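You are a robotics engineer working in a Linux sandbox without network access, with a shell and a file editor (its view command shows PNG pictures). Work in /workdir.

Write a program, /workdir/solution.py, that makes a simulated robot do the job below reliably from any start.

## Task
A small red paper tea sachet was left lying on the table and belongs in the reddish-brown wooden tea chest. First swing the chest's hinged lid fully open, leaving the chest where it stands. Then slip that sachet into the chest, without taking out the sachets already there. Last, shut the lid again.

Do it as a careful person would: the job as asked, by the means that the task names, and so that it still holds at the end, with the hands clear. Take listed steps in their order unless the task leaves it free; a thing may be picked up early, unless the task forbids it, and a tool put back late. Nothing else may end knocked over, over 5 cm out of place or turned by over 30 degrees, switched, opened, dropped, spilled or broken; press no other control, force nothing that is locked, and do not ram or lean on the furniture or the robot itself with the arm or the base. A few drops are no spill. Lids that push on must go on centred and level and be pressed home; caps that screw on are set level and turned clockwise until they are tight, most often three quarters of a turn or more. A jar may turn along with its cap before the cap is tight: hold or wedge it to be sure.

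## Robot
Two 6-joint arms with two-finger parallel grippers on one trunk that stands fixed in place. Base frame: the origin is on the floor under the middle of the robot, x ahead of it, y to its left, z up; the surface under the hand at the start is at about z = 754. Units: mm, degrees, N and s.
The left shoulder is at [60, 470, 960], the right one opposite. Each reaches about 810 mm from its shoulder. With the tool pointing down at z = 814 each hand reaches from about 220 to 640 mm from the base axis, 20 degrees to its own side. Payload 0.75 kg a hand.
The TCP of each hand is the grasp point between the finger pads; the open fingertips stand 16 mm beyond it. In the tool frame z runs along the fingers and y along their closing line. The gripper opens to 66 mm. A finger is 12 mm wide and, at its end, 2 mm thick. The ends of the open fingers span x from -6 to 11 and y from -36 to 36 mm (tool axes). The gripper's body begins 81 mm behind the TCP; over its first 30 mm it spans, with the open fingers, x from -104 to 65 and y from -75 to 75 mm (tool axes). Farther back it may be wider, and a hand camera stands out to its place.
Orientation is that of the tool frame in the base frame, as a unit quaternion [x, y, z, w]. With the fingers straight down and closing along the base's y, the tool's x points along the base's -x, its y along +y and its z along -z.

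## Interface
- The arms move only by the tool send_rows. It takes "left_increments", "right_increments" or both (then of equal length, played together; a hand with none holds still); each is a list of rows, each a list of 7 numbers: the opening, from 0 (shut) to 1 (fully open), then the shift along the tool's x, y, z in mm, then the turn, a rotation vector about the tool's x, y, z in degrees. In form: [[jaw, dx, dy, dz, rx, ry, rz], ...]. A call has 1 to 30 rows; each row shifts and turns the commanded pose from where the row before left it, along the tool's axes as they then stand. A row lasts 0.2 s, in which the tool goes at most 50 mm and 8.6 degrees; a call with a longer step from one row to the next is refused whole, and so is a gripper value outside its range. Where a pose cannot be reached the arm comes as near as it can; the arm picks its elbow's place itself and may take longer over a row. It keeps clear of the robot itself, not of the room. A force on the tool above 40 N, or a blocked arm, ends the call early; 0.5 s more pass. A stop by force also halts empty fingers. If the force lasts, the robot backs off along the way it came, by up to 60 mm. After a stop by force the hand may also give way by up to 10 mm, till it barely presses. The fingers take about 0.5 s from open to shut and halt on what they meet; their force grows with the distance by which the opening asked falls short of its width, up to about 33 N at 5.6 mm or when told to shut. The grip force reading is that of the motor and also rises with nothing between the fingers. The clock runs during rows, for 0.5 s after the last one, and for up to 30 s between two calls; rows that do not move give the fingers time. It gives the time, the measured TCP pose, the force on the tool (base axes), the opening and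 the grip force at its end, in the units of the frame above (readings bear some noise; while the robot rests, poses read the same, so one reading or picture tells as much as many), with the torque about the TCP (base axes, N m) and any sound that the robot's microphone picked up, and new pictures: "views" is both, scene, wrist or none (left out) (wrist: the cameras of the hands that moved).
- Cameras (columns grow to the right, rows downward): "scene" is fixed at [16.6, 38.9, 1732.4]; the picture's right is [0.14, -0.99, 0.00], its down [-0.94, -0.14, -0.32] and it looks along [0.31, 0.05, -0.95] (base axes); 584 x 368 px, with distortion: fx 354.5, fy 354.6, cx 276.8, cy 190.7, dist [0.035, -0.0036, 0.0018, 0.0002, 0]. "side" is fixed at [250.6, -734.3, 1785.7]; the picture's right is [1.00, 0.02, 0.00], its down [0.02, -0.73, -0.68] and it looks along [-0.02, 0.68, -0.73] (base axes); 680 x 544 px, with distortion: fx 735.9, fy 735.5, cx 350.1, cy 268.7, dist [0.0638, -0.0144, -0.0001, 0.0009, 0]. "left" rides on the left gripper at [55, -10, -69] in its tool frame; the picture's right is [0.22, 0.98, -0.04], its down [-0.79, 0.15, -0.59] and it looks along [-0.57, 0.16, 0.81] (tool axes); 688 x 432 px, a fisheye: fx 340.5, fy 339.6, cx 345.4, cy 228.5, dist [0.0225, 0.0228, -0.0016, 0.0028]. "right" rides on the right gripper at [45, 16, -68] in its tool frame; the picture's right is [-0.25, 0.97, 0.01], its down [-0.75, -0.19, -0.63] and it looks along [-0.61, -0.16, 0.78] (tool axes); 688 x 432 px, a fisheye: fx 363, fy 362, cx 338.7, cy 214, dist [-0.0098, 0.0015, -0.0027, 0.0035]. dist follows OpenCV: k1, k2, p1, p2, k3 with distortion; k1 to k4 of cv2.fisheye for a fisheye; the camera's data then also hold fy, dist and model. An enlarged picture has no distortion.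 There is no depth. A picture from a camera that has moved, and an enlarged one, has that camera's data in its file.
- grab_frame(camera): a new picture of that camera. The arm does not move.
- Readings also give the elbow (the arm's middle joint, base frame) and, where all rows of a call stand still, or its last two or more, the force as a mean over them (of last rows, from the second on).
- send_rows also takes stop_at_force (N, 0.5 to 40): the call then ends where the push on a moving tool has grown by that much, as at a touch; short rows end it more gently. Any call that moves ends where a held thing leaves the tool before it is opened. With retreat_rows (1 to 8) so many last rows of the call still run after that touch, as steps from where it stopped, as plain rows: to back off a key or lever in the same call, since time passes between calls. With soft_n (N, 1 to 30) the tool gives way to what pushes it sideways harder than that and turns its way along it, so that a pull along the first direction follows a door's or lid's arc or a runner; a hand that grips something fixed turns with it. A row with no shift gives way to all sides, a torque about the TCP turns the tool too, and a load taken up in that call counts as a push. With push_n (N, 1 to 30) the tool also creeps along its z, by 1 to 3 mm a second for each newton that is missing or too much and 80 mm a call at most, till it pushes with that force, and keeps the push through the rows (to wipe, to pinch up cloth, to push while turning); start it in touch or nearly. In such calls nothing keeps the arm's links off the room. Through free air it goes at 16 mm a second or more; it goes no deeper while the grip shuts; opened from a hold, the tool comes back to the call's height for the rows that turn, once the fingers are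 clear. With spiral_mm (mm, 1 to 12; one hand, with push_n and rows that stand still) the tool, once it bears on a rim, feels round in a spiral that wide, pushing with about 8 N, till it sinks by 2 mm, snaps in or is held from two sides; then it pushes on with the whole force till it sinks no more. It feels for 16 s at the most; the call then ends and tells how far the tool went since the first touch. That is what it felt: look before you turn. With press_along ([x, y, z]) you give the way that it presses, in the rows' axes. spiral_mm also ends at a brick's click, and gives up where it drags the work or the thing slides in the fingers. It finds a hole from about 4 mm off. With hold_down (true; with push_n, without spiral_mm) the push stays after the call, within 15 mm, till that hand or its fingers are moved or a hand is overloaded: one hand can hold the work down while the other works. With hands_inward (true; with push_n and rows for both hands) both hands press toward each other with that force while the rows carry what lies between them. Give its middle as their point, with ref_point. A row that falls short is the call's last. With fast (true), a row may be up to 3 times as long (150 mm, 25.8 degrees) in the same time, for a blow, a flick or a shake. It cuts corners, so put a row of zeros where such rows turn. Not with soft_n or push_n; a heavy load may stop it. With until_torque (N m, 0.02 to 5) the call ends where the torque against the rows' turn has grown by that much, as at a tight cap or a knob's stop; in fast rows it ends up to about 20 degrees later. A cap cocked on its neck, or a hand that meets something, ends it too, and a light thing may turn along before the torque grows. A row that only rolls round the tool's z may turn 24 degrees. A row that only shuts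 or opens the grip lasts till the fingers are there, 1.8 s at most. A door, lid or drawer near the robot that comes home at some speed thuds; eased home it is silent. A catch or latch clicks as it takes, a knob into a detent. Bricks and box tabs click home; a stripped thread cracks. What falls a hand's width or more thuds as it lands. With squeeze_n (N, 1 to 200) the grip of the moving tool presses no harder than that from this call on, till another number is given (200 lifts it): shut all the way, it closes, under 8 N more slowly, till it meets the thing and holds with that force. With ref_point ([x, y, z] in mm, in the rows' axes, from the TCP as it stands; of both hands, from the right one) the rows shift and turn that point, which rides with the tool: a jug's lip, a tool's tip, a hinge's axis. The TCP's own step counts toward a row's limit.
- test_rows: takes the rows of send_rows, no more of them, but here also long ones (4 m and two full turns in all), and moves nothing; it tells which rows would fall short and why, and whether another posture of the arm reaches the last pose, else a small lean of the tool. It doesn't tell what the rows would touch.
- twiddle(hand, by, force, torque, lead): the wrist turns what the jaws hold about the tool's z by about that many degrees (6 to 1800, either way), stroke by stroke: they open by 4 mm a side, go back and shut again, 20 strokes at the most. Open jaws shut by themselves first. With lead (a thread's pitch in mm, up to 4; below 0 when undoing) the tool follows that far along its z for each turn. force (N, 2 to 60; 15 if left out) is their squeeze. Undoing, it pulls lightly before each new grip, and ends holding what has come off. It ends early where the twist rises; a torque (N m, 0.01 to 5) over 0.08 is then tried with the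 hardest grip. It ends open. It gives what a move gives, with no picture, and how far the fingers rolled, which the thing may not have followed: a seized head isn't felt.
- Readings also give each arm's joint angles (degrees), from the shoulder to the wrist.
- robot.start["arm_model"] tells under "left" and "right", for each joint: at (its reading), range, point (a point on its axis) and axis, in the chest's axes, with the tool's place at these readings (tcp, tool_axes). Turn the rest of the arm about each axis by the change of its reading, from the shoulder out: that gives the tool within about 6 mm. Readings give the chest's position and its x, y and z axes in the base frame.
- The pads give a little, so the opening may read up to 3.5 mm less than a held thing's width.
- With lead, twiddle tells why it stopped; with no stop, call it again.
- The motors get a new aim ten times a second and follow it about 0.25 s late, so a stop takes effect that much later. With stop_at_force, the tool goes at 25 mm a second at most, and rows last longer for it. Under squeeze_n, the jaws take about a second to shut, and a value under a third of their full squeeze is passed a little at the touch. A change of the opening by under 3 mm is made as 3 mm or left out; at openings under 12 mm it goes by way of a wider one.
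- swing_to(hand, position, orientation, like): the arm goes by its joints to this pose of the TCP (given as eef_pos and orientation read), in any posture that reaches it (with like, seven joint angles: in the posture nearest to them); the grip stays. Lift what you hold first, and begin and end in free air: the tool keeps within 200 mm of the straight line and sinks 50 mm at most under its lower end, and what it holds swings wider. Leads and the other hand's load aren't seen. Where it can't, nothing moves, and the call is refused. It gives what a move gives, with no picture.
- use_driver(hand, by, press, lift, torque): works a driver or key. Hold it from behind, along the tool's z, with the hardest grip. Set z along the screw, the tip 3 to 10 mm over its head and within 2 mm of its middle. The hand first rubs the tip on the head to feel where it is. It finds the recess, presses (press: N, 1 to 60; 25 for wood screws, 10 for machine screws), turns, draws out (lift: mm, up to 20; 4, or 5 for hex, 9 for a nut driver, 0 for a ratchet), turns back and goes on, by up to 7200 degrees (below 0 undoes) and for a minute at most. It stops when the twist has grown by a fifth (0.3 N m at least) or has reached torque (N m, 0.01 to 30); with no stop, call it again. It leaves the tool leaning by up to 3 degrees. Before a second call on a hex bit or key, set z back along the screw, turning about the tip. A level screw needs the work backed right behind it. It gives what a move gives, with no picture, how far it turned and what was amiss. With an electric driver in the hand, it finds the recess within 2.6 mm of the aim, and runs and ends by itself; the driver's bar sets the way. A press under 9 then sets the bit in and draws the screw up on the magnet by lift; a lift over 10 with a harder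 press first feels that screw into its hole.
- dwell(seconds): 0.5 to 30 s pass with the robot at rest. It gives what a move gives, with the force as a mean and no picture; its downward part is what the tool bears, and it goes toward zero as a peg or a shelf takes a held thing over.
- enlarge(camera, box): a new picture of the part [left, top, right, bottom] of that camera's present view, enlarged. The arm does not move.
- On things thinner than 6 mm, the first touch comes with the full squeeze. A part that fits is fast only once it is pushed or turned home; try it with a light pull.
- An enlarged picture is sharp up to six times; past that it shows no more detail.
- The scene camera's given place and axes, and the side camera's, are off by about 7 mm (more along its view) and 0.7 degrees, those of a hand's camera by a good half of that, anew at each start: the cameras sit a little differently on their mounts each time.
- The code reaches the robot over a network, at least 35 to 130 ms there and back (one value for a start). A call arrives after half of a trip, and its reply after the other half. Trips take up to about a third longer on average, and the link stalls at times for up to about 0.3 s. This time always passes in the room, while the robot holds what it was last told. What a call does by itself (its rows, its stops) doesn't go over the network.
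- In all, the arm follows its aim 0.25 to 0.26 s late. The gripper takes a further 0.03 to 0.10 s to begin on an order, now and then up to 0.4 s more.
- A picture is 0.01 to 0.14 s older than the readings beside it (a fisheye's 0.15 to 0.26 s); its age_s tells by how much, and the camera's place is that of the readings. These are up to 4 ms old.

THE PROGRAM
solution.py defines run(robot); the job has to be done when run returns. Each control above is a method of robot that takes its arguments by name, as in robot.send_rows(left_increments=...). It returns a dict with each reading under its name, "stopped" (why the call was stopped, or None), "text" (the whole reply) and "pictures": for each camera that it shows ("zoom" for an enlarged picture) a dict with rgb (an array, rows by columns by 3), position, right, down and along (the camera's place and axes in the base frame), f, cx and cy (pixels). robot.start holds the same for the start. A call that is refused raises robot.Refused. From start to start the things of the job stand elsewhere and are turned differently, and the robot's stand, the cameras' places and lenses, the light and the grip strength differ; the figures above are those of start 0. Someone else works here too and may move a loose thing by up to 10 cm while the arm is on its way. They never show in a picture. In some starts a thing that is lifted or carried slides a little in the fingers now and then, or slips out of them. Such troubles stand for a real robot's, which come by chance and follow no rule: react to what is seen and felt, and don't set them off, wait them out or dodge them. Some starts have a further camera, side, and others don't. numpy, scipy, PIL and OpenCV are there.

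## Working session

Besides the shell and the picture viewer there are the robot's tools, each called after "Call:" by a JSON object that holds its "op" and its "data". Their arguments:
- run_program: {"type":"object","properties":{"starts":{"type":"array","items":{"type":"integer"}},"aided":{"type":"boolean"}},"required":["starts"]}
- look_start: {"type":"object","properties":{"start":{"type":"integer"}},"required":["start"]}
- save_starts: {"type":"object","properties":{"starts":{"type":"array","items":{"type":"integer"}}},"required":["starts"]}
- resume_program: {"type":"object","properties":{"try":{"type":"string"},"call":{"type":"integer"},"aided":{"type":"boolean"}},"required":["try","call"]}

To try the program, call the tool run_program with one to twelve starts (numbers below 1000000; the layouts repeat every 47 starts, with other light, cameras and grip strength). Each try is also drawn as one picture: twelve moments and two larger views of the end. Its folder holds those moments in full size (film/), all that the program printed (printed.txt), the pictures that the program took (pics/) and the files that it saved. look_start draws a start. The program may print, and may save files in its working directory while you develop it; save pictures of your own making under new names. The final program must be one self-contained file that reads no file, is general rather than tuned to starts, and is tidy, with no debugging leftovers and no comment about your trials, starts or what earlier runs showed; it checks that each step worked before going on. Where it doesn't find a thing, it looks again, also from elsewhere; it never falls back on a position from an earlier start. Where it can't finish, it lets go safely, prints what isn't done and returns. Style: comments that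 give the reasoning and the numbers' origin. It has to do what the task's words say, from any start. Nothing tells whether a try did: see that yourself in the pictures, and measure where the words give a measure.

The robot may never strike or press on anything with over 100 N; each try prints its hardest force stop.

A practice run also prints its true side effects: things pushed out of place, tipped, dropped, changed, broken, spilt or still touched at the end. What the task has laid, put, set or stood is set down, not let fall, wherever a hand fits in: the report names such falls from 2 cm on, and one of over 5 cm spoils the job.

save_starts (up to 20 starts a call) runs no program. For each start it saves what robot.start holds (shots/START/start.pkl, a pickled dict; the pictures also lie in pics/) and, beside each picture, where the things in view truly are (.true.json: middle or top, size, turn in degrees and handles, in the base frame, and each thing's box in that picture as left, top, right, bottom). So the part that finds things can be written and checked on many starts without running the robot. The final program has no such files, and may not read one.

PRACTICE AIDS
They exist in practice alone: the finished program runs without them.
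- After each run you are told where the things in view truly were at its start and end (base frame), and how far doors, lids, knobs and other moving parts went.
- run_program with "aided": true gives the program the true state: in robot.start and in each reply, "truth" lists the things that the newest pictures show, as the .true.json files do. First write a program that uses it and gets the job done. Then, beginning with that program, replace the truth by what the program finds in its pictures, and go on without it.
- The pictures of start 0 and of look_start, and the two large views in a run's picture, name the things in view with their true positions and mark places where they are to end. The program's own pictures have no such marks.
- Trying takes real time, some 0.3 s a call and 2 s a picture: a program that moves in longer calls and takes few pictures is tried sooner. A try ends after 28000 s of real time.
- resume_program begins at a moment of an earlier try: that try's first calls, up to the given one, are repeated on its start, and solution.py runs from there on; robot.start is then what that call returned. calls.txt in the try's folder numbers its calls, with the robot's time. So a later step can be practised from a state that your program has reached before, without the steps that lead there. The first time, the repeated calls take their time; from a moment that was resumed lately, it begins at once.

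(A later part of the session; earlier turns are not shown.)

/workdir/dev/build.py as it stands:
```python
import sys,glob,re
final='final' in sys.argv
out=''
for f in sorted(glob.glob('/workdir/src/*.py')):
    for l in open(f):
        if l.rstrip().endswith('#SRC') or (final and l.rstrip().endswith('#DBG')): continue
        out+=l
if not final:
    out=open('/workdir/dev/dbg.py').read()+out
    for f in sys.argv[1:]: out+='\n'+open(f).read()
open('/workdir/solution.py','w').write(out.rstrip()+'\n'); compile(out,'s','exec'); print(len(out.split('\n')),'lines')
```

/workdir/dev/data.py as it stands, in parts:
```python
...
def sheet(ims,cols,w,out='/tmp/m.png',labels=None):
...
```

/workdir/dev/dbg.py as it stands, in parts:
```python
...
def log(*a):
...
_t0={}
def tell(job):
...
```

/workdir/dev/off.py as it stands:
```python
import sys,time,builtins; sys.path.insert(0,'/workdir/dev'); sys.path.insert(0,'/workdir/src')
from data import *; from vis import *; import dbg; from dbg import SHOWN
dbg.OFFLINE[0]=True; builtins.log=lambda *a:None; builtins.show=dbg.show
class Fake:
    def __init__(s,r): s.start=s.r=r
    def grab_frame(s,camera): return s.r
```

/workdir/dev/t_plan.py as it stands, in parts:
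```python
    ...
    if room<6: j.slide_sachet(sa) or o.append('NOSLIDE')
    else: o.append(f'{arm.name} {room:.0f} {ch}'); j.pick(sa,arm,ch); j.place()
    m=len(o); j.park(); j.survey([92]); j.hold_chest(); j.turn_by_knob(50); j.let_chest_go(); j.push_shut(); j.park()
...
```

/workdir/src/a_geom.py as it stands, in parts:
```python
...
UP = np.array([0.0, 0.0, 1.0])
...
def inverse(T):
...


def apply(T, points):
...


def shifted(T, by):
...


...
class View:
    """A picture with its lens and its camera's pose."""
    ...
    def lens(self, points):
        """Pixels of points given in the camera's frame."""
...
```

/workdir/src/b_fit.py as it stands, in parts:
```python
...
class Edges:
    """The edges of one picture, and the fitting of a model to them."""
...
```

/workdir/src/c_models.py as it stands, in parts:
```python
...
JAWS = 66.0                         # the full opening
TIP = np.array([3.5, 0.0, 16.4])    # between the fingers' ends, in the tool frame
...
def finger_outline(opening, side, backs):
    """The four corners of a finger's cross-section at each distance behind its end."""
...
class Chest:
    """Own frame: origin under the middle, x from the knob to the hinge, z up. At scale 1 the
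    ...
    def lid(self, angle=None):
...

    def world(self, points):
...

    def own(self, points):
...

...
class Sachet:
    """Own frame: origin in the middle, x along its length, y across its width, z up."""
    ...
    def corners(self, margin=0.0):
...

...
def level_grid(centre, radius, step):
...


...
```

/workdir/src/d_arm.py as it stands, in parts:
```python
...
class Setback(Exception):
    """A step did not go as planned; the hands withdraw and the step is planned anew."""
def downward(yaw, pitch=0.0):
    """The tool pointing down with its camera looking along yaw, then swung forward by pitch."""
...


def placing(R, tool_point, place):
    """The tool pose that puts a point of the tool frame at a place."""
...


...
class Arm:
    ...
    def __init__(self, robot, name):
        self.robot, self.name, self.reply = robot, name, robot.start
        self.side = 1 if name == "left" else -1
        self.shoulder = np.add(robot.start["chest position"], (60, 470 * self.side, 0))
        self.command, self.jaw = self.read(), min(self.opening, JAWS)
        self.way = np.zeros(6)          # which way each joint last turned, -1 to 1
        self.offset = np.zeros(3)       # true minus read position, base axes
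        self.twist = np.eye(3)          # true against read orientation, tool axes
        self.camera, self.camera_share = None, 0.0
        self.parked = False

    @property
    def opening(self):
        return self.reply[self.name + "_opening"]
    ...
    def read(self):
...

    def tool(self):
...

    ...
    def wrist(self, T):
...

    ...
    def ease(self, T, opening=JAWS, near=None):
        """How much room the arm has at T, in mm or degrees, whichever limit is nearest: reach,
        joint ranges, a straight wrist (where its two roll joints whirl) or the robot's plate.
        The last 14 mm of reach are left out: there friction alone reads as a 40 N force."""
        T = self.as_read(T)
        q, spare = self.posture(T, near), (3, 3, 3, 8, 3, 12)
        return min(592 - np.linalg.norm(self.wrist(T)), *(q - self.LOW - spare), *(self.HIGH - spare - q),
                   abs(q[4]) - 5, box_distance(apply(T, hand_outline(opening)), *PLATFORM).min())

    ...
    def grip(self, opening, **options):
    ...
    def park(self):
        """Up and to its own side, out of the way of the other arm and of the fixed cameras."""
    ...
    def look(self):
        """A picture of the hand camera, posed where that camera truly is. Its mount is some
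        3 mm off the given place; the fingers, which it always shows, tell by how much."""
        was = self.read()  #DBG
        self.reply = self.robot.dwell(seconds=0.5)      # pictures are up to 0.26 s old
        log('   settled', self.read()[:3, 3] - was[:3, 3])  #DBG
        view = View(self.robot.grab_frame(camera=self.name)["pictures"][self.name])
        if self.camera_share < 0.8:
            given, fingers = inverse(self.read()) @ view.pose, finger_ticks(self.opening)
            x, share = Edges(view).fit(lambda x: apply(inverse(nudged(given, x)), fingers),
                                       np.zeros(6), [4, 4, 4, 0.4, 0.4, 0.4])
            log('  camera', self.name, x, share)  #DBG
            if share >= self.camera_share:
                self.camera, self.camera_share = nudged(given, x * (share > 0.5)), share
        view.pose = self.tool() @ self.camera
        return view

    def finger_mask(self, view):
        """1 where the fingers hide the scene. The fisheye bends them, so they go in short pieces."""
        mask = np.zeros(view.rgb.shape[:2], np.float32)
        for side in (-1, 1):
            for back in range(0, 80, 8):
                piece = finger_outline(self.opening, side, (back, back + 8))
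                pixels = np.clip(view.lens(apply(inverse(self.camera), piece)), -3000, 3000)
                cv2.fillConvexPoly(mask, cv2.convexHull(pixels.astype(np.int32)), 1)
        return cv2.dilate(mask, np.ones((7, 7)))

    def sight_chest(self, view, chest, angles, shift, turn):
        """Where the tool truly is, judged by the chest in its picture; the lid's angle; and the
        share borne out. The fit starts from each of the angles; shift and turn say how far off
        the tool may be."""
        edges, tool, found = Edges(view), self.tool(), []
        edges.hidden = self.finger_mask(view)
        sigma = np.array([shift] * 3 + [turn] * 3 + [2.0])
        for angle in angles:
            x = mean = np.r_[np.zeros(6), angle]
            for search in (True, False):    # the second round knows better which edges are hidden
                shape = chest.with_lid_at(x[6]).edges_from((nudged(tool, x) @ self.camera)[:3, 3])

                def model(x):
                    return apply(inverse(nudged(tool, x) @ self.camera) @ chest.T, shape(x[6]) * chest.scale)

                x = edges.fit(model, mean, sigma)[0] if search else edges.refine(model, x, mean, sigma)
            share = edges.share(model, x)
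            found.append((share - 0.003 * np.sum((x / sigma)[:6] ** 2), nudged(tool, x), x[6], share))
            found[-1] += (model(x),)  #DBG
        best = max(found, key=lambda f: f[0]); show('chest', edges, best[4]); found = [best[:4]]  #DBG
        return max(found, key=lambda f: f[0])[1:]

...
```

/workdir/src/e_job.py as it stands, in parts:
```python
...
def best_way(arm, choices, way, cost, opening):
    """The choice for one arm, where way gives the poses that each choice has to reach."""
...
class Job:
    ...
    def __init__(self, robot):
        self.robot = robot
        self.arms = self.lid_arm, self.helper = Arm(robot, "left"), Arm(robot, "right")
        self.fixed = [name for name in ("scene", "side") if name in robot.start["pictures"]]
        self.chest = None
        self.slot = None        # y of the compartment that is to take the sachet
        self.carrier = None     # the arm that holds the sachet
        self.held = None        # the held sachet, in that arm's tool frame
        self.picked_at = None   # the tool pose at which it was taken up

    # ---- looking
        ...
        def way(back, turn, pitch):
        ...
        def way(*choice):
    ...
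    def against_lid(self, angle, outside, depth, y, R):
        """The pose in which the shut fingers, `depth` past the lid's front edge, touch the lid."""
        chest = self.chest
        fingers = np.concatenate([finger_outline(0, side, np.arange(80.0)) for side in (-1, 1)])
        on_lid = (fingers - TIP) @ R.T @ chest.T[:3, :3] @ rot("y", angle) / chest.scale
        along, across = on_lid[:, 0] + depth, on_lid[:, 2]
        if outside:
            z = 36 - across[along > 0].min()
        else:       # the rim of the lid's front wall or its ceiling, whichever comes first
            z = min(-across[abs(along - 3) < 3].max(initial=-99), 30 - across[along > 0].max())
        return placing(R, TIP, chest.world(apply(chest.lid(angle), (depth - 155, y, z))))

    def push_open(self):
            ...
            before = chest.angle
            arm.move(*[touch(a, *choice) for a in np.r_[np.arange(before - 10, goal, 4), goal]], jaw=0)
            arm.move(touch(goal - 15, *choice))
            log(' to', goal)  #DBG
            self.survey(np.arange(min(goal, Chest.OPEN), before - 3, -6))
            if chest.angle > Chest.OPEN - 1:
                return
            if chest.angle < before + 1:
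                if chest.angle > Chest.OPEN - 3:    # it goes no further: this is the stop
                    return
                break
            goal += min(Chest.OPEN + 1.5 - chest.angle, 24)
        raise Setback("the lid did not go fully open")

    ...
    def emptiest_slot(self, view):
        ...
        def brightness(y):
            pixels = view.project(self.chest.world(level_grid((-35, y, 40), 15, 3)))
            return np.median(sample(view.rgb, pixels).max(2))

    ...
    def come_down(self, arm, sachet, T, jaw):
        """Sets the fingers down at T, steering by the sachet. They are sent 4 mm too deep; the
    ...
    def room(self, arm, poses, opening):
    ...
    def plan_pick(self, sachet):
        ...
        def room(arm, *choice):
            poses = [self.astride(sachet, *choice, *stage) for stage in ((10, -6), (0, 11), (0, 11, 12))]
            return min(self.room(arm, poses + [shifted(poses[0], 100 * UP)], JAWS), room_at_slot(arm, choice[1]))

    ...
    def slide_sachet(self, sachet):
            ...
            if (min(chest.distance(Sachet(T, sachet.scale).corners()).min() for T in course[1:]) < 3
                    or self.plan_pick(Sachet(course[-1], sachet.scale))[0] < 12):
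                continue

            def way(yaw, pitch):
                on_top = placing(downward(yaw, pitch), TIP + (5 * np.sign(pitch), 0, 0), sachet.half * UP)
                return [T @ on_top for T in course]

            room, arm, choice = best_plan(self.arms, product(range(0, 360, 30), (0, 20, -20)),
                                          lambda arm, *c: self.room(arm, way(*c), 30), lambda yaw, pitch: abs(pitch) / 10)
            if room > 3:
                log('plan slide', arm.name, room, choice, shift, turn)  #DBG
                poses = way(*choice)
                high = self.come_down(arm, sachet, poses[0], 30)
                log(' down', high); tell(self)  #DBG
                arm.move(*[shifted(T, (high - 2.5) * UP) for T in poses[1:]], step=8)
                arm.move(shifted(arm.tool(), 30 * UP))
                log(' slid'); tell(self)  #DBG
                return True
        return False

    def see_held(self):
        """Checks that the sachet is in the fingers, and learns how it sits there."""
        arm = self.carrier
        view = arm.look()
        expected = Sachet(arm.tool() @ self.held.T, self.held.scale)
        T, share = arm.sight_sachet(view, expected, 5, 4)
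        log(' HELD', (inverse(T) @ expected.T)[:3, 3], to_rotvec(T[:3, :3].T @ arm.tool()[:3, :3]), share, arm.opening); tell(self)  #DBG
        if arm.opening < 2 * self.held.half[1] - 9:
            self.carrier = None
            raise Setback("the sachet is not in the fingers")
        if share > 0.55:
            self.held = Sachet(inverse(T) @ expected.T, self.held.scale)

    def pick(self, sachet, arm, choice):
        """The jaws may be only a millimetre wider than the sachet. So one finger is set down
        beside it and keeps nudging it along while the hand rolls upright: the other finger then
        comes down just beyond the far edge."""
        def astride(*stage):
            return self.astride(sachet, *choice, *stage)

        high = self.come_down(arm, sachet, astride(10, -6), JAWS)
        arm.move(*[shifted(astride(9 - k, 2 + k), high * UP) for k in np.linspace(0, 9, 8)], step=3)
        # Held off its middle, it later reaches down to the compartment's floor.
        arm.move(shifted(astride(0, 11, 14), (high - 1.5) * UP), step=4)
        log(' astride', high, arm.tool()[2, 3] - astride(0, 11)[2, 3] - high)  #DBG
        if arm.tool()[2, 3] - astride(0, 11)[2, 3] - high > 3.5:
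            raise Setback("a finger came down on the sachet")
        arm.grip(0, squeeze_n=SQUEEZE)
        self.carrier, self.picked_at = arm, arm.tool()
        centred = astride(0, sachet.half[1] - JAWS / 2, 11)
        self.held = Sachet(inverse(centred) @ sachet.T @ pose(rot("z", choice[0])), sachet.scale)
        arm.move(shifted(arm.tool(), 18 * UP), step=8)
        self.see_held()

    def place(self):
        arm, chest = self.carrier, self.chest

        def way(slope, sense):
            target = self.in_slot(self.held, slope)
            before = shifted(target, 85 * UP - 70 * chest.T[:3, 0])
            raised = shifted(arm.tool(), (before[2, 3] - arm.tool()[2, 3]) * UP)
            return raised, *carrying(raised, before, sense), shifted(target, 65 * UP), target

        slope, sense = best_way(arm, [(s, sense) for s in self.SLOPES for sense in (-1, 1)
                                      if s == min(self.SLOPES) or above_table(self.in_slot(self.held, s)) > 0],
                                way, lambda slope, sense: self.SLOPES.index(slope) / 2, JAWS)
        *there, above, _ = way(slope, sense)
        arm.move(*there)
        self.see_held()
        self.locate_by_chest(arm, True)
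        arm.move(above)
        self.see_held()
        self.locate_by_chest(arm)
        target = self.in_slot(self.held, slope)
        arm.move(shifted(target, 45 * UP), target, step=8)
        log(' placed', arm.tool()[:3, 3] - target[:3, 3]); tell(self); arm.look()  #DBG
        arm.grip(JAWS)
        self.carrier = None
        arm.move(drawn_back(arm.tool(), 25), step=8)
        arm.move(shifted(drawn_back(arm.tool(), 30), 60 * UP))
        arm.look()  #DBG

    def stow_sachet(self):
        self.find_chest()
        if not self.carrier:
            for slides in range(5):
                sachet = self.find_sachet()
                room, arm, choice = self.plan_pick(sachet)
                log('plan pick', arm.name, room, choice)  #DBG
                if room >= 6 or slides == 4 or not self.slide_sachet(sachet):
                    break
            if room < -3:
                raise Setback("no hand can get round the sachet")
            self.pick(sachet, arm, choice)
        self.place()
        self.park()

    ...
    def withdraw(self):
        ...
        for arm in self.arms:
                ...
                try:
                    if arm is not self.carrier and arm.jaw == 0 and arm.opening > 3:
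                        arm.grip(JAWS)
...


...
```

View /tmp/m.png

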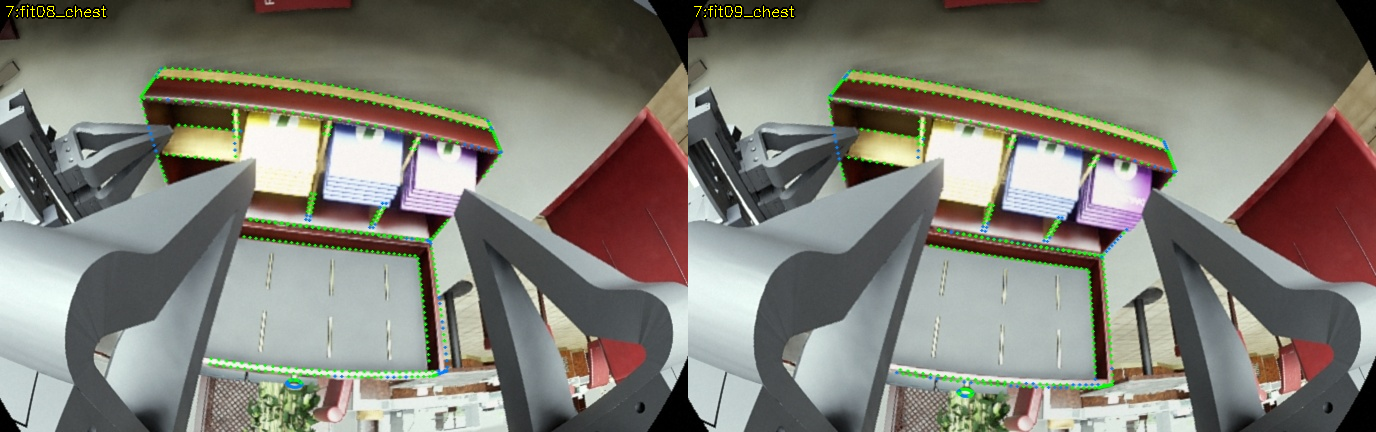

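```bash
cd /workdir && grep -h " slots" runs/017*/log.txt | sed 's/np.float32//g' | sed -E 's/\.[0-9]+//g'; python3 - <<'E'
p='src/d_arm.py'; s=open(p).read()
s=s.replace('''        The last 14 mm of reach are left out: there friction alone reads as a 40 N force."""''','''        The last 20 mm of reach are left out: there friction alone reads as a 40 N force."""''')
s=s.replace("min(592 - np.linalg.norm(self.wrist(T)), *","min((586 - np.linalg.norm(self.wrist(T))) / 2, *")
a=s.index('    def finger_mask'); b=s.index('    def sight_chest')
s=s[:a]+'''    def mask(self, view, held=None):
        """1 where the fingers, or a held sachet, hide the scene. The fisheye bends the fingers,
        so they are drawn in short pieces."""
        pieces = [finger_outline(self.opening, side, (back, back + 8)) for side in (-1, 1) for back in range(0, 80, 8)]
        if held:
            pieces.append(apply(held.T, level_grid(np.zeros(3), 1, 0.5).reshape(-1, 3) * (held.half + 1)))
        mask = np.zeros(view.rgb.shape[:2], np.float32)
        for piece in pieces:
            pixels = np.clip(view.lens(apply(inverse(self.camera), piece)), -3000, 3000)
            cv2.fillConvexPoly(mask, cv2.convexHull(pixels.astype(np.int32)), 1)
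        return cv2.dilate(mask, np.ones((7, 7)))

'''+s[b:]
s=s.replace('''found = Edges(view), self.tool(), []
        edges.hidden = self.finger_mask(view)
        sigma = np.array([shift] * 3 + [turn] * 3 + [2.0])''','''found = Edges(view), self.tool(), []
        keep(self, view, chest, angles, shift, turn)  #DBG
        edges.hidden = self.mask(view, self.held)
        # While the sachet is carried the lid stands at its stop, and so is a landmark itself.
        sigma = np.array([shift] * 3 + [turn] * 3 + [0.4 if self.held else 2.0])''')
s=s.replace('self.finger_mask(view)','self.mask(view)')
s=s.replace('''        self.parked = False

''','''        self.parked = False
        self.held = None                # the sachet between the fingers, in the tool frame

''')
s=s.replace('''        view = View(self.robot.grab_frame(camera=self.name)["pictures"][self.name])
''','''        view = View(self.robot.grab_frame(camera=self.name)["pictures"][self.name])
''').replace('''        was = self.read()  #DBG
''','').replace('''        log('   settled', self.read()[:3, 3] - was[:3, 3])  #DBG
''','')
open(p,'w').write(s)
open('dev/dbg.py','a').write('''_k=[0]
def keep(arm,view,chest,angles,shift,turn):
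    if OFFLINE[0]: return
    import pickle
    th=arm.robot.grab_frame(camera='scene').get('truth') if 'truth' in arm.robot.start and not _t0.get('skip') else None
    _k[0]+=1; v=dict(view.__dict__); v['rgb']=v['rgb'].astype(np.uint8)
    pickle.dump(dict(view=v,chest=(chest.T,chest.scale,chest.angle),angles=list(angles),shift=shift,turn=turn,tool=arm.tool(),camera=arm.camera,opening=arm.opening,name=arm.name,
        held=arm.held and (arm.held.T,arm.held.scale),truth=th,where=sys._getframe(3).f_code.co_name),open('sight%02d.pkl'%_k[0],'wb'))
''')
p='src/e_job.py'; s=open(p).read()
s=s.replace('''        self.carrier = None     # the arm that holds the sachet
        self.held = None        # the held sachet, in that arm's tool frame
        self.picked_at = None   # the tool pose at which it was taken up
''','''        self.picked_at = None   # the tool's reading where the sachet was taken up
''')
s=s.replace('''                if chest.angle > Chest.OPEN - 3: ''','''                if chest.angle > Chest.OPEN - 5: ''').replace("goal += min(Chest.OPEN + 1.5 - chest.angle, 24)","goal += min(Chest.OPEN + 1.5 - chest.angle, 24 if goal < Chest.OPEN else 2.5)")
s=s.replace("level_grid((-35, y, 40), 15, 3)","level_grid((-22, y, 58), 10, 2)")
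s=s.replace('''product(range(0, 360, 30), (0, 20, -20)),
                                          lambda arm, *c: self.room(arm, way(*c), 30), lambda''','''product((-131, -49, 49, 131), (0, 15, -15, 30, -30)),
                                          lambda arm, *c: self.room(arm, way(*c), spread), lambda''').replace("self.come_down(arm, sachet, poses[0], 30)","self.come_down(arm, sachet, poses[0], spread)")
s=s.replace('''        chest = self.chest
        y = chest.own(sachet.centre)[1]
''','''        chest, spread = self.chest, 58 * sachet.scale
        y = chest.own(sachet.centre)[1]
''').replace("(high - 2.5) * UP","(high - 3) * UP")
s=s.replace('''    def see_held(self):
        """Checks that the sachet is in the fingers, and learns how it sits there."""
        arm = self.carrier
''','''    def see_held(self, arm):
        """Checks that the sachet is in the fingers, and learns how it sits there."""
''').replace("self.held","arm.held").replace("self.see_held()","self.see_held(arm)").replace("self.carrier = None","arm.held = None")
s=s.replace("self.carrier, self.picked_at = arm, arm.tool()","self.picked_at = arm.read()").replace('''    def place(self):
        arm, chest = self.carrier, self.chest
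''','''    def place(self, arm):
        chest = self.chest
''').replace('''        if not self.carrier:
''','''        arm = next((arm for arm in self.arms if arm.held), None)
        if not arm:
''').replace("self.place()","self.place(arm)").replace("arm is not self.carrier","not arm.held")
s=s.replace('''            before = shifted(target, 85 * UP - 70 * chest.T[:3, 0])
''','''            # From here the camera sees the chest's base past the sachet; later only the lid.
            before = placing(downward(chest.yaw + turn, 25), TIP, chest.world((-115, self.slot - turn, 135)))
''').replace("def way(slope, sense):","def way(slope, sense, turn):").replace("slope, sense = best_way(arm, [(s, sense) for s in self.SLOPES for sense in (-1, 1)\n","slope, *rest = best_way(arm, [(s, sense, turn) for s in self.SLOPES for sense in (-1, 1) for turn in (0, -25, 25)\n").replace("lambda slope, sense: self.SLOPES.index(slope) / 2,","lambda slope, sense, turn: self.SLOPES.index(slope) / 2 + abs(turn) / 20,").replace("way(slope, sense)","way(slope, *rest)")
s=s.replace("tell(self); arm.look()  #DBG\n        arm.grip(JAWS)",'''  #DBG
        self.see_held(arm)
        log(' lowest', chest.own(apply(arm.tool(), arm.held.corners())))  #DBG
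        if chest.own(apply(arm.tool(), arm.held.corners()))[:, 2].min() > Chest.FLOOR + 19:
            raise Setback("the sachet caught on the compartment's edge")
        arm.grip(JAWS)''').replace("target[:3, 3]);   #DBG","target[:3, 3])  #DBG").replace("        arm.look()  #DBG\n","")
s=s.replace('''        self.place(arm)
        self.park()
''','''        self.place(arm)
''')
open(p,'w').write(s)
p='dev/t_plan.py'; s=open(p).read(); s=s.replace('j.place()','j.place(arm)'); open(p,'w').write(s)
open('dev/off.py','a').write('builtins.keep=lambda *a:None\n')
E
cd dev; (python3 t_plan.py $(seq 0 23) > /tmp/p1 & python3 t_plan.py $(seq 24 46) > /tmp/p2; wait); cat /tmp/p[12] | grep -E "\{|NOSL|(left|right) (-[0-9]+|[0-5]) |^[0-9]+\|[a-z]+ [0-9]+ \["
```

```text
 slots [(192), (231), (230), (224)]
 slots [(119), (254), (254), (252)]
 slots [(190), (238), (229), (206)]
 slots [(230), (255), (254), (254)]
 slots [(187), (254), (250), (253)]
 slots [(108), (254), (254), (254)]
0|right 24 [-49,15] [20,0,0] 0  2
2|left 23 [-49,0] [-14,-14,0] 0  2
3|left 12 (180, -10, -1)|place left 3 [58,1,-25]  2
7|left 4 [49,-15] [20,0,0] 75  4
9|right 15 [49,15] [7,2,0] 25  2
11|left 15 [-49,30] [20,0,0] -50  3
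14|right 17 [-49,0] [-20,0,0] -25  3
17|left 16 (180, -10, -1)|place left 32 [58,1,0] {('r', 'park'): (-3,)} 2
18|right 11 (180, 0, -1)|place right 5 [58,-1,0]  2
21|right 16 (0, 0, -1)|place right 14 [44,1,0] {('l', 'turn_by_knob'): (-14,)} 2
23|left 16 [-131,-15] [0,0,0] 50  3
25|right 19 [49,15] [-40,18,0] 0  2
26|left 9 (0, 0, -1)|place left 5 [58,1,0]  2
29|left 23 [-131,0] [-6,0,0] 25  2
31|right 21 [-131,0] [-20,0,0] 0  2
33|left 10 [131,0] [-20,0,0] -50  3
35|left 16 [-49,-15] [-13,29,0] 0  2
39|NOSLIDE  5
40|right 12 (0, 0, -1)|place right 3 [58,-1,0]  2
42|right 12 [-49,30] [0,0,0] -50  3
44|left 11 (180, 0, 1)|place left 3 [58,1,0]  2
```

```bash
cd /workdir && sed -i 's/JAWS), room_at_slot(arm, choice\[1\]))/JAWS), room_at_slot(arm, choice[1]) + 5)/' src/e_job.py && (cd dev; python3 t_plan.py 39 16 22 25) && python3 dev/build.py
```

```text
39|right 13 [131,0] [0,0,0] 25  3
16|right 13 (0, 0, -1)|place right 8 [51,-1,0]  2
22|right 15 (180, 0, -1)|place right 10 [58,1,0]  2
25|right 19 [49,15] [-40,18,0] 0  2
1278 lines
```

Call:
{"op": "run_program", "data": {"starts": [0,7,11,23,33,39,42], "aided": true}}

```text
start 0: the program ran to its end; ended at 240 s after 208 calls; force stops 1, the hardest at 40 N; side effects: none; picture: runs/018_start0/film.png
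truly, at the start (base frame, mm): tea chest lid middle [423.0, 84.0, 840.0], turned to 16.2 degrees (shut 0.0, open 92.0); tea sachet middle [226.0, -60.0, 757.0], turned 127.0 degrees; tea sachet middle [370.0, 186.0, 788.0], turned -92.0 degrees; tea sachet middle [368.0, 118.0, 788.0], turned -92.0 degrees; tea sachet middle [365.0, 53.0, 788.0], turned -92.0 degrees; tea chest middle [414.0, 84.0, 775.0], turned -92.0 degrees; napkin middle [272.0, -309.0, 755.0], its own corners [[326.0, -217.0, 755.0], [325.0, -218.0, 756.0], [307.0, -406.0, 756.0], [309.0, -406.0, 755.0]], 52% lying open; fork middle [383.0, -312.0, 761.0], turned -92.0 degrees
truly, at the end (base frame, mm): tea chest lid middle [448.0, 82.0, 860.0], turned to 38.3 degrees (shut 0.0, open 92.0); tea sachet middle [375.0, -17.0, 780.0], turned 87.0 degrees; tea chest top [417.0, 83.0, 760.0], turned -93.0 degrees; napkin middle [272.0, -309.0, 755.0], its own corners [[326.0, -217.0, 755.0], [325.0, -218.0, 756.0], [307.0, -406.0, 756.0], [309.0, -406.0, 755.0]], 52% lying open; fork middle [383.0, -312.0, 761.0], turned -92.0 degrees; bread plate middle [532.0, -366.0, 765.0], turned 130.0 degrees; tea sachet middle [376.0, 186.0, 788.0], turned -93.0 degrees; tea sachet middle [381.0, 186.0, 788.0], turned -93.0 degrees; tea sachet middle [386.0, 185.0, 788.0], turned -93.0 degrees; tea sachet middle [392.0, 184.0, 788.0], turned -93.0 degrees; tea sachet middle [397.0, 185.0, 788.0], turned -93.0 degrees; tea sachet middle [403.0, 184.0, 788.0], turned -93.0 degrees
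truly, parts that move: tea chest lid turns from 0 (shut) to 92 (open) degrees: 16.2 at the start, 16.2 to 92 on the way, 38.3 at the end
Setback while trying to put the sachet into the chest: the hand camera does not show the chest where it was
Setback while trying to shut the lid: stopped in row 5 (left hand): the force on the tool passed its limit at 40 N (the readings are from after the stop) (hand on the other arm); the commanded pose is now the measured one
Setback while trying to shut the lid: the arm fell short
Setback while trying to shut the lid: stopped in row 10 (left hand): the held thing left the tool; the commanded pose is now the measured one
Not done: shut the lid

start 7: the program ran to its end; ended at 273 s after 240 calls; force stops 0; side effects: none; picture: runs/018_start7/film.png
truly, at the start (base frame, mm): tea chest lid middle [385.0, 22.0, 817.0], turned to 7.6 degrees (shut 0.0, open 92.0); tea sachet middle [224.0, 3.0, 742.0], turned -172.0 degrees; tea chest middle [382.0, 22.0, 761.0], turned -96.0 degrees; bread plate middle [454.0, -339.0, 751.0], turned 84.0 degrees; fork middle [309.0, -364.0, 746.0], turned -73.0 degrees; napkin middle [197.0, -342.0, 741.0], its own corners [[255.0, -253.0, 741.0], [255.0, -254.0, 742.0], [228.0, -440.0, 742.0], [230.0, -440.0, 741.0]], 52% lying open
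truly, at the end (base frame, mm): tea chest lid middle [403.0, 17.0, 808.0], turned to -0.0 degrees (shut 0.0, open 92.0); tea sachet middle [352.0, -76.0, 766.0], turned -97.0 degrees; tea chest top [404.0, 17.0, 746.0], turned -97.0 degrees; fork middle [309.0, -364.0, 746.0], turned -73.0 degrees; napkin middle [197.0, -342.0, 741.0], its own corners [[255.0, -253.0, 741.0], [255.0, -254.0, 742.0], [228.0, -440.0, 742.0], [230.0, -440.0, 741.0]], 52% lying open; bread plate middle [454.0, -339.0, 751.0], turned 84.0 degrees; tea sachet middle [368.0, 125.0, 775.0], turned -97.0 degrees; tea sachet middle [373.0, 125.0, 774.0], turned -97.0 degrees; tea sachet middle [378.0, 123.0, 774.0], turned -97.0 degrees; tea sachet middle [384.0, 122.0, 774.0], turned -97.0 degrees; tea sachet middle [390.0, 123.0, 774.0], turned -97.0 degrees; tea sachet middle [395.0, 121.0, 774.0], turned -97.0 degrees
truly, parts that move: tea chest lid turns from 0 (shut) to 92 (open) degrees: 7.6 at the start, -0 to 92 on the way, -0 at the end
Done: the sachet is in the chest and the lid is shut.

start 11: the program ran to its end; ended at 174 s after 152 calls; force stops 0; side effects: none; picture: runs/018_start11/film.png
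truly, at the start (base frame, mm): tea chest lid middle [461.0, 272.0, 828.0], turned to -0.0 degrees (shut 0.0, open 92.0); tea sachet middle [225.0, 56.0, 754.0], turned 177.0 degrees; tea chest middle [462.0, 272.0, 776.0], turned -85.0 degrees; fork middle [390.0, -271.0, 758.0], turned -121.0 degrees
truly, at the end (base frame, mm): tea chest lid middle [591.0, 254.0, 881.0], turned to 92.0 degrees (shut 0.0, open 92.0); tea sachet middle [228.0, 52.0, 754.0], turned 172.0 degrees; tea chest top [477.0, 259.0, 758.0], turned -92.0 degrees; tea sachet middle [427.0, 376.0, 790.0], turned -92.0 degrees; tea sachet middle [433.0, 376.0, 790.0], turned -92.0 degrees; tea sachet middle [440.0, 375.0, 790.0], turned -92.0 degrees; tea sachet middle [446.0, 374.0, 790.0], turned -92.0 degrees; tea sachet middle [452.0, 375.0, 790.0], turned -92.0 degrees; tea sachet middle [458.0, 374.0, 790.0], turned -92.0 degrees; tea sachet middle [424.0, 299.0, 791.0], turned -92.0 degrees; tea sachet middle [430.0, 298.0, 790.0], turned -92.0 degrees; tea sachet middle [437.0, 299.0, 790.0], turned -92.0 degrees; tea sachet middle [443.0, 299.0, 790.0], turned -92.0 degrees; tea sachet middle [449.0, 297.0, 790.0], turned -92.0 degrees; tea sachet middle [455.0, 299.0, 790.0], turned -92.0 degrees; napkin middle [271.0, -264.0, 753.0], its own corners [[315.0, -167.0, 752.0], [315.0, -168.0, 754.0], [316.0, -357.0, 753.0], [318.0, -357.0, 752.0]], 52% lying open
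truly, parts that move: tea chest lid turns from 0 (shut) to 92 (open) degrees: -0 at the start, -0 to 92 on the way, 92 at the end
Setback while trying to put the sachet into the chest: the arm fell short
Setback while trying to put the sachet into the chest: the sachet is no longer where it was
Setback while trying to put the sachet into the chest: the sachet is no longer where it was
Setback while trying to put the sachet into the chest: the sachet is no longer where it was
Setback while trying to put the sachet into the chest: the sachet is no longer where it was
Not done: put the sachet into the chest; shut the lid

start 23: the program ran to its end; ended at 267 s after 233 calls; force stops 0; side effects: none; picture: runs/018_start23/film.png
truly, at the start (base frame, mm): tea chest lid middle [465.0, 155.0, 814.0], turned to -0.0 degrees (shut 0.0, open 92.0); tea sachet middle [233.0, 44.0, 743.0], turned 18.0 degrees; tea chest middle [465.0, 155.0, 763.0], turned -79.0 degrees; napkin middle [269.0, -329.0, 741.0], its own corners [[315.0, -233.0, 741.0], [314.0, -234.0, 742.0], [313.0, -423.0, 742.0], [315.0, -422.0, 741.0]], 52% lying open
truly, at the end (base frame, mm): tea chest lid middle [463.0, 145.0, 814.0], turned to -0.0 degrees (shut 0.0, open 92.0); tea sachet middle [440.0, 30.0, 768.0], turned 100.0 degrees; fork middle [350.0, -330.0, 747.0], turned -88.0 degrees; napkin middle [269.0, -329.0, 741.0], its own corners [[315.0, -233.0, 741.0], [314.0, -234.0, 742.0], [313.0, -423.0, 742.0], [315.0, -422.0, 741.0]], 52% lying open; tea sachet middle [392.0, 246.0, 778.0], turned -80.0 degrees; tea sachet middle [398.0, 248.0, 778.0], turned -80.0 degrees; tea sachet middle [404.0, 248.0, 778.0], turned -80.0 degrees; tea sachet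 middle [410.0, 249.0, 778.0], turned -80.0 degrees; tea sachet middle [416.0, 251.0, 778.0], turned -80.0 degrees; tea sachet middle [422.0, 251.0, 778.0], turned -80.0 degrees; bread plate middle [485.0, -355.0, 751.0], turned 67.0 degrees; tea sachet middle [405.0, 172.0, 778.0], turned -80.0 degrees; tea sachet middle [411.0, 173.0, 777.0], turned -80.0 degrees; tea sachet middle [416.0, 175.0, 777.0], turned -80.0 degrees; tea sachet middle [422.0, 177.0, 777.0], turned -80.0 degrees; tea sachet middle [429.0, 176.0, 777.0], turned -80.0 degrees
truly, parts that move: tea chest lid turns from 0 (shut) to 92 (open) degrees: -0 at the start, -0 to 92 on the way, -0 at the end
Setback while trying to shut the lid: the hand camera does not show the chest where it was
Done: the sachet is in the chest and the lid is shut.

start 33: the program ran to its end; ended at 234 s after 195 calls; force stops 0; side effects: none; picture: runs/018_start33/film.png
truly, at the start (base frame, mm): tea chest lid middle [430.0, 111.0, 840.0], turned to 7.4 degrees (shut 0.0, open 92.0); tea sachet middle [294.0, 33.0, 757.0], turned -6.0 degrees; tea sachet middle [372.0, 73.0, 793.0], turned -90.0 degrees; tea sachet middle [371.0, 225.0, 793.0], turned -90.0 degrees; tea sachet middle [372.0, 148.0, 793.0], turned -90.0 degrees; tea chest middle [426.0, 111.0, 778.0], turned -90.0 degrees; napkin middle [278.0, -265.0, 755.0], its own corners [[330.0, -173.0, 755.0], [329.0, -173.0, 756.0], [315.0, -362.0, 756.0], [317.0, -361.0, 755.0]], 52% lying open; fork middle [395.0, -235.0, 761.0], turned -84.0 degrees
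truly, at the end (base frame, mm): tea chest lid middle [437.0, 104.0, 830.0], turned to -0.0 degrees (shut 0.0, open 92.0); tea sachet middle [388.0, -12.0, 784.0], turned -93.0 degrees; tea chest top [437.0, 104.0, 761.0], turned -93.0 degrees; tea sachet middle [390.0, 221.0, 793.0], turned -93.0 degrees; tea sachet middle [396.0, 221.0, 792.0], turned -93.0 degrees; tea sachet middle [402.0, 219.0, 792.0], turned -93.0 degrees; tea sachet middle [408.0, 219.0, 792.0], turned -93.0 degrees; tea sachet middle [415.0, 220.0, 792.0], turned -93.0 degrees; tea sachet middle [421.0, 219.0, 792.0], turned -93.0 degrees; napkin middle [278.0, -265.0, 755.0], its own corners [[330.0, -173.0, 755.0], [329.0, -173.0, 756.0], [315.0, -362.0, 756.0], [317.0, -361.0, 755.0]], 52% lying open; fork middle [395.0, -235.0, 761.0], turned -84.0 degrees; tea sachet middle [386.0, 144.0, 793.0], turned -93.0 degrees; tea sachet middle [391.0, 144.0, 792.0], turned -93.0 degrees; tea sachet middle [398.0, 145.0, 792.0], turned -93.0 degrees; tea sachet middle [404.0, 144.0, 792.0], turned -93.0 degrees; tea sachet middle [410.0, 143.0, 792.0], turned -93.0 degrees
truly, parts that move: tea chest lid turns from 0 (shut) to 92 (open) degrees: 7.4 at the start, -0 to 92 on the way, -0 at the end
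Done: the sachet is in the chest and the lid is shut.

start 39: the program ran to its end; ended at 274 s after 240 calls; force stops 0; side effects: none; picture: runs/018_start39/film.png
truly, at the start (base frame, mm): tea chest lid middle [594.0, 172.0, 827.0], turned to -0.0 degrees (shut 0.0, open 92.0); tea sachet middle [393.0, -27.0, 761.0], turned 45.0 degrees; tea chest middle [594.0, 172.0, 780.0], turned -84.0 degrees; napkin middle [383.0, -283.0, 760.0], its own corners [[430.0, -187.0, 759.0], [429.0, -188.0, 761.0], [426.0, -377.0, 760.0], [428.0, -376.0, 759.0]], 52% lying open; fork middle [505.0, -243.0, 765.0], turned -95.0 degrees
truly, at the end (base frame, mm): tea chest lid middle [596.0, 155.0, 827.0], turned to -0.0 degrees (shut 0.0, open 92.0); tea sachet middle [562.0, 49.0, 785.0], turned -87.0 degrees; tea chest top [597.0, 155.0, 765.0], turned -87.0 degrees; napkin middle [383.0, -283.0, 760.0], its own corners [[430.0, -187.0, 759.0], [429.0, -188.0, 761.0], [426.0, -377.0, 760.0], [428.0, -376.0, 759.0]], 52% lying open; tea sachet middle [543.0, 256.0, 794.0], turned -87.0 degrees; fork middle [505.0, -243.0, 765.0], turned -95.0 degrees; tea sachet middle [548.0, 257.0, 793.0], turned -87.0 degrees
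truly, parts that move: tea chest lid turns from 0 (shut) to 92 (open) degrees: -0 at the start, -0 to 92 on the way, -0 at the end
Setback while trying to shut the lid: the hand camera does not show the chest where it was
Done: the sachet is in the chest and the lid is shut.

start 42: the program ran to its end; ended at 232 s after 216 calls; force stops 0; side effects: none; picture: runs/018_start42/film.png
truly, at the start (base frame, mm): tea chest lid middle [517.0, 32.0, 821.0], turned to -0.0 degrees (shut 0.0, open 92.0); tea sachet middle [220.0, -12.0, 756.0], turned 151.0 degrees; napkin middle [299.0, -312.0, 754.0], its own corners [[352.0, -219.0, 754.0], [351.0, -220.0, 755.0], [335.0, -408.0, 755.0], [337.0, -408.0, 754.0]], 52% lying open; fork middle [419.0, -316.0, 760.0], turned -128.0 degrees; tea chest middle [517.0, 32.0, 775.0], turned -97.0 degrees
truly, at the end (base frame, mm): tea chest lid middle [613.0, -1.0, 868.0], turned to 91.9 degrees (shut 0.0, open 92.0); tea sachet middle [463.0, -86.0, 779.0], turned 83.0 degrees; tea chest top [513.0, 12.0, 759.0], turned -97.0 degrees; napkin middle [299.0, -312.0, 754.0], its own corners [[352.0, -219.0, 754.0], [351.0, -220.0, 755.0], [335.0, -408.0, 755.0], [337.0, -408.0, 754.0]], 52% lying open; fork middle [419.0, -316.0, 760.0], turned -128.0 degrees; bread plate middle [547.0, -371.0, 764.0], turned 141.0 degrees
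truly, parts that move: tea chest lid turns from 0 (shut) to 92 (open) degrees: -0 at the start, -0 to 92 on the way, 91.9 at the end
Setback while trying to shut the lid: the hand camera does not show the chest where it was
Setback while trying to shut the lid: the hand camera does not show the chest where it was
Done: the sachet is in the chest and the lid is shut.
```

```bash
cd /workdir && dev/sm 18; for s in 0 7 11 23 33 42; do echo $s; grep -A1 -E "^plan slide|^ down|^ slid" runs/018_start$s/log.txt | grep -E "^plan|down|TRUTH" | sed -E 's/.*TRUTH.*sachet//; s/  */ /g' | tr '\n' ' ' | sed 's/plan slide/\n/g' | head -4; echo; done
```

```text
== 0: <16.23> km [-0.1 2.2 1.7] g 13.24 <47.08> <74.19> <91.06> <92.0> plan pick left 4.86 (0, -20, -1) slid plan pick right 11.53 (0, -20, 1) astride -0.56 0.29 H 0.92 52.8 H 0.88 52.8 SETBACK the hand camera does not show the chest where it was H 0.9 52.8 H 0.92 52.8 H 0.91 52.8 STOP stopped in row 5 (left hand): the force on the tool passed its limit at 40 N (the readings are from after SETBACK stopped in row 5 (left hand): the force on the tool passed its limit at 40 N (the readings are from af <0.0> STOP row 1: the arm would meet the other arm; short by 13.0 SETBACK the arm fell short <91.43> km [-4.4 13.3 8.6] km [ 2.2 1.8 -2.8] g 12.68 STOP stopped in row 10 (left hand): the held thing left the tool; the commanded pose is now the measured one [ SETBACK stopped in row 10 (left hand): the held thing left the tool; the commanded pose is now the measured on END [ 2. 0. 0. -1.1] lid 92.0 sachet [376.0, -17.0, 780.0] 87.0 36 56.0
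== 11: <0.0> km [ 2.6 2.3 -0.4] g 13.15 <46.99> <76.71> <86.41> <92.0> <92.0> plan pick left -11.48 (0, 10, 1) STOP row 4: the arm would meet the robot's body; short by 6.0 SETBACK the arm fell short plan pick left -18.4 (0, 10, 1) slid plan pick left -18.67 (0, -20, -1) SETBACK the sachet is no longer where it was plan pick left -18.67 (0, -20, -1) SETBACK the sachet is no longer where it was plan pick left -18.67 (0, -20, -1) SETBACK the sachet is no longer where it was plan pick left -18.67 (0, -20, -1) SETBACK the sachet is no longer where it was END [ 16. -24. 0. -6.9] lid 92.0 sachet [228.0, 52.0, 754.0] 172.0 0 64.0
== 23: <0.0> km [-1. 0.3 -0.9] g 12.97 <45.82> <75.41> <92.0> <92.0> plan pick right -17.22 (0, -20, 1) slid plan pick left 5.71 (0, -10, 1) slid plan pick left 14.6 (0, -10, 1) astride -0.83 0.18 H 0.77 60.1 H 0.8 60.1 H 0.67 60.1 H 0.54 60.1 <91.91> SETBACK the hand camera does not show the chest where it was <86.82> km [-1.7 4.3 -2.5] g 11.36 <44.52> <0.0> END [ -2. -11. 0. -1.2] lid -0.0 sachet [440.0, 30.0, 768.0] 100.0 35 62.0
== 33: <7.17> km [-1.2 -1.8 -1.3] g 13.12 <47.18> <74.75> <87.8> <88.27> <88.66> plan pick left -5.01 (180, 0, -1) slid plan pick left 9.02 (0, 0, -1) astride -1.15 1.28 H 0.78 60.8 H 0.82 60.8 H 0.6 60.8 H 0.44 60.8 <87.76> km [-2.9 5.2 -0.8] km [ 0.6 -0.3 1.3] g 13.1 <44.59> <0.0> END [ 11. -12. 0. -3.4] lid -0.0 sachet [388.0, -12.0, 784.0] -93.0 35 63.0
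== 39: <0.0> km [ 1.3 0.9 -0. ] g 12.88 <46.15> <76.36> <91.16> <92.0> plan pick left 1.73 (0, 10, 1) slid plan pick left 4.44 (0, 10, 1) slid plan pick left 7.08 (180, -20, 1) astride 1.18 -0.61 H 0.78 54.6 H 0.33 54.6 H 0.41 54.6 H 0.42 54.9 <88.61> km [ 0.7 1. -6.2] SETBACK the hand camera does not show the chest where it was <86.79> km [-1.7 -0.1 -2.1] g 13.59 <45.69> <0.0> END [ 3. -20. 0. -2.8] lid -0.0 sachet [562.0, 49.0, 785.0] -87.0 34 57.0
== 42: <0.04> km [-0.4 1. -1.2] g 10.99 <45.29> <73.33> <91.8> <91.98> plan pick right -13.7 (0, -20, -1) slid plan pick right 12.87 (0, -10, 1) astride 0.69 1.28 H 0.8 54.0 H 0.81 54.0 H 0.74 54.0 H 0.63 54.0 <87.73> SETBACK the hand camera does not show the chest where it was <91.69> SETBACK the hand camera does not show the chest where it was <0.0> <0.0> END [ -3. -20. 0. 0.] lid 91.9 sachet [463.0, -86.0, 779.0] 83.0 35 57.0
== 7: <7.17> km [ 0.5 1.9 -1.7] g 13.11 <46.61> <72.75> <87.45> <88.04> <91.89> plan pick left -19.91 (0, -10, 1) slid plan pick left -22.88 (0, -10, 1) slid plan pick left -8.22 (0, -20, 1) slid plan pick left -3.88 (0, 0, 1) slid plan pick left 0.22 (0, -10, 1) astride -1.84 -1.12 H 0.69 55.0 H 0.54 55.0 H 0.62 55.0 H 0.82 54.8 <87.84> km [-2.1 3.4 -0.4] g 12.86 <45.89> <0.0> END [22. -7. 0. -1.2] lid -0.0 sachet [352.0, -76.0, 766.0] -97.0 34 57.0
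0

 left 12.42 (131, 0) [10.8 -0.5 -0.1] 0  down -1.38  [227.0, -62.0, 757.0] 127.0 0 56.0  [234.0, -62.0, 757.0] 127.0 0 56.0 
7

 left 13.3 (49, -15) [15.3 -2.7 -0.1] 50  down -2.09  [224.0, 2.0, 742.0] -172.0 0 57.0  [219.0, 1.0, 742.0] -171.0 0 57.0 
 left 4.79 (-131, 30) [ 5.7 -1. -0. ] 75  down -0.66  [220.0, 1.0, 742.0] -171.0 0 57.0  [248.0, 2.0, 742.0] -161.0 0 57.0 
 left 11.59 (-131, 0) [0. 0. 0.] 50  down -1.97  [248.0, 1.0, 742.0] -161.0 0 57.0  [264.0, 3.0, 742.0] -147.0 0 57.0 

11

 left 19.02 (-49, 0) [44.4 -1.8 0.1] 0 
 left 11.09 (131, -15) [0. 0. 0.] -50  down -1.27  [225.0, 55.0, 754.0] 177.0 0 64.0  [228.0, 52.0, 754.0] 172.0 0 64.0 
 left 18.43 (131, 30) [42.6 -1.7 0.1] -25 

23

 left 17.05 (-131, 15) [24.3 4.7 0. ] 25  down -1.98  [233.0, 43.0, 743.0] 18.0 0 62.0  [259.0, 43.0, 743.0] 34.0 0 62.0 
 left 24.14 (49, 0) [17.1 3.3 0. ] 0  down -1.97  [259.0, 43.0, 743.0] 34.0 0 62.0  [273.0, 42.0, 743.0] 34.0 0 62.0 
33

 left 14.46 (131, 0) [-28.2 1.6 0.1] 0  down -0.1  [294.0, 32.0, 757.0] -6.0 0 63.0  [271.0, 33.0, 757.0] -6.0 0 63.0 
42

 left 15.65 (131, 15) [45.8 -4.6 -0. ] 0  down 0.34  [221.0, -14.0, 756.0] 151.0 0 57.0  [268.0, -20.0, 756.0] 151.0 0 57.0 
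```

```bash
cd /workdir/dev && cat > sights.py <<'E'
from off import *; import d_arm,c_models; from d_arm import *
class FA(Arm):
    def __init__(s,d): s.d=d; s.camera=d['camera']; s.held=d['held'] and Sachet(*d['held'])
    opening=property(lambda s:s.d['opening'])
    def tool(s): return s.d['tool']
def load(f):
    d=pickle.load(open(f,'rb')); v=View.__new__(View); v.__dict__.update(d['view']); v.rgb=v.rgb.astype(np.float32)
    th=d['truth']; th=th['things'] if isinstance(th,dict) else th
    l=[t['now'] for t in th or [] if t['name']=='tea chest lid']
    d['true']=l[0] if l else None; d['tag']=f.split('start')[1].replace('/sight',':')[:-4]
    return d,v,FA(d),Chest(*d['chest'])
def files(run,st='*'): return sorted(glob.glob(f'/workdir/runs/{run:03d}_start{st}/sight*.pkl'))
E
cat > t_s1.py <<'E'
from sights import *
ims=[];lab=[]
for f in files(18):
    d,v,a,c=load(f)
    if d['where'] in('open_lid','shut_lid','push_open') and d['true']==92 and a.opening>60 and d['tag'].split(':')[0] in ('33','42') and d['tag'].split(':')[0] not in lab:
        T,ang,sh=a.sight_chest(v,c,d['angles'],d['shift'],d['turn']); print(d['tag'],ang,sh); lab+=[d['tag'].split(':')[0]]*2
        ims+= [v.rgb.astype(np.uint8)[40:432,110:560],SHOWN[-1][40:432,110:560]]
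sheet(ims,2,740)
E
python3 t_s1.py
```

```text
Traceback (most recent call last):
  File "/workdir/dev/t_s1.py", line 8, in <module>
    sheet(ims,2,740)
    ~~~~~^^^^^^^^^^^
  File "/workdir/dev/data.py", line 33, in sheet
    cv2.imwrite(out,np.vstack(rows))
                    ~~~~~~~~~^^^^^^
ValueError: need at least one array to concatenate
```

View /tmp/m.png

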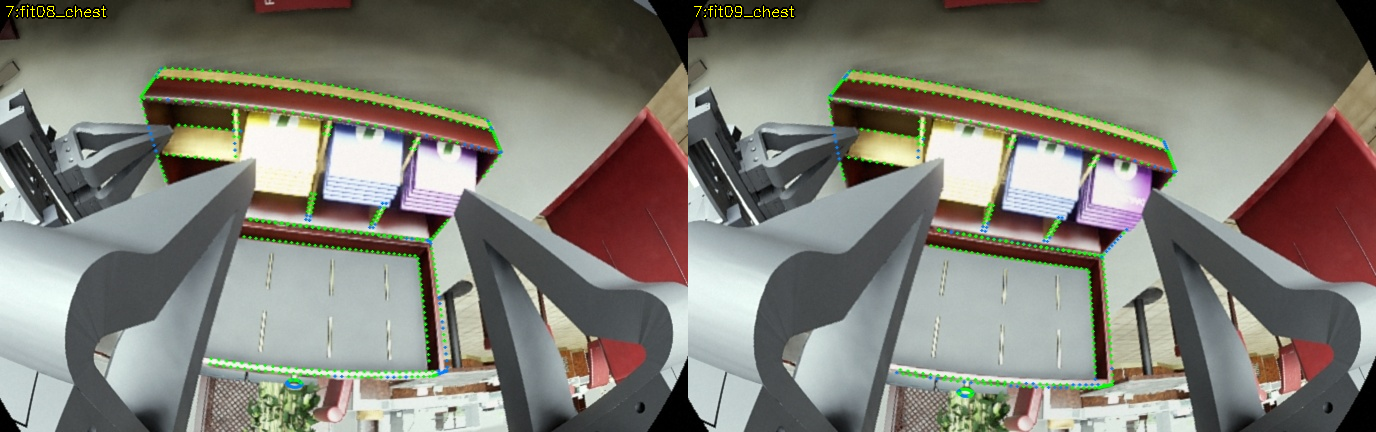

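```bash
cd /workdir/dev && sed -i "s/d\['where'\] in('open_lid','shut_lid','push_open')/d['where']=='survey'/" t_s1.py && python3 t_s1.py
```

```text
33:08 87.80156211243332 0.7470343443934265
42:08 91.80028841033379 0.7445087822966232
```

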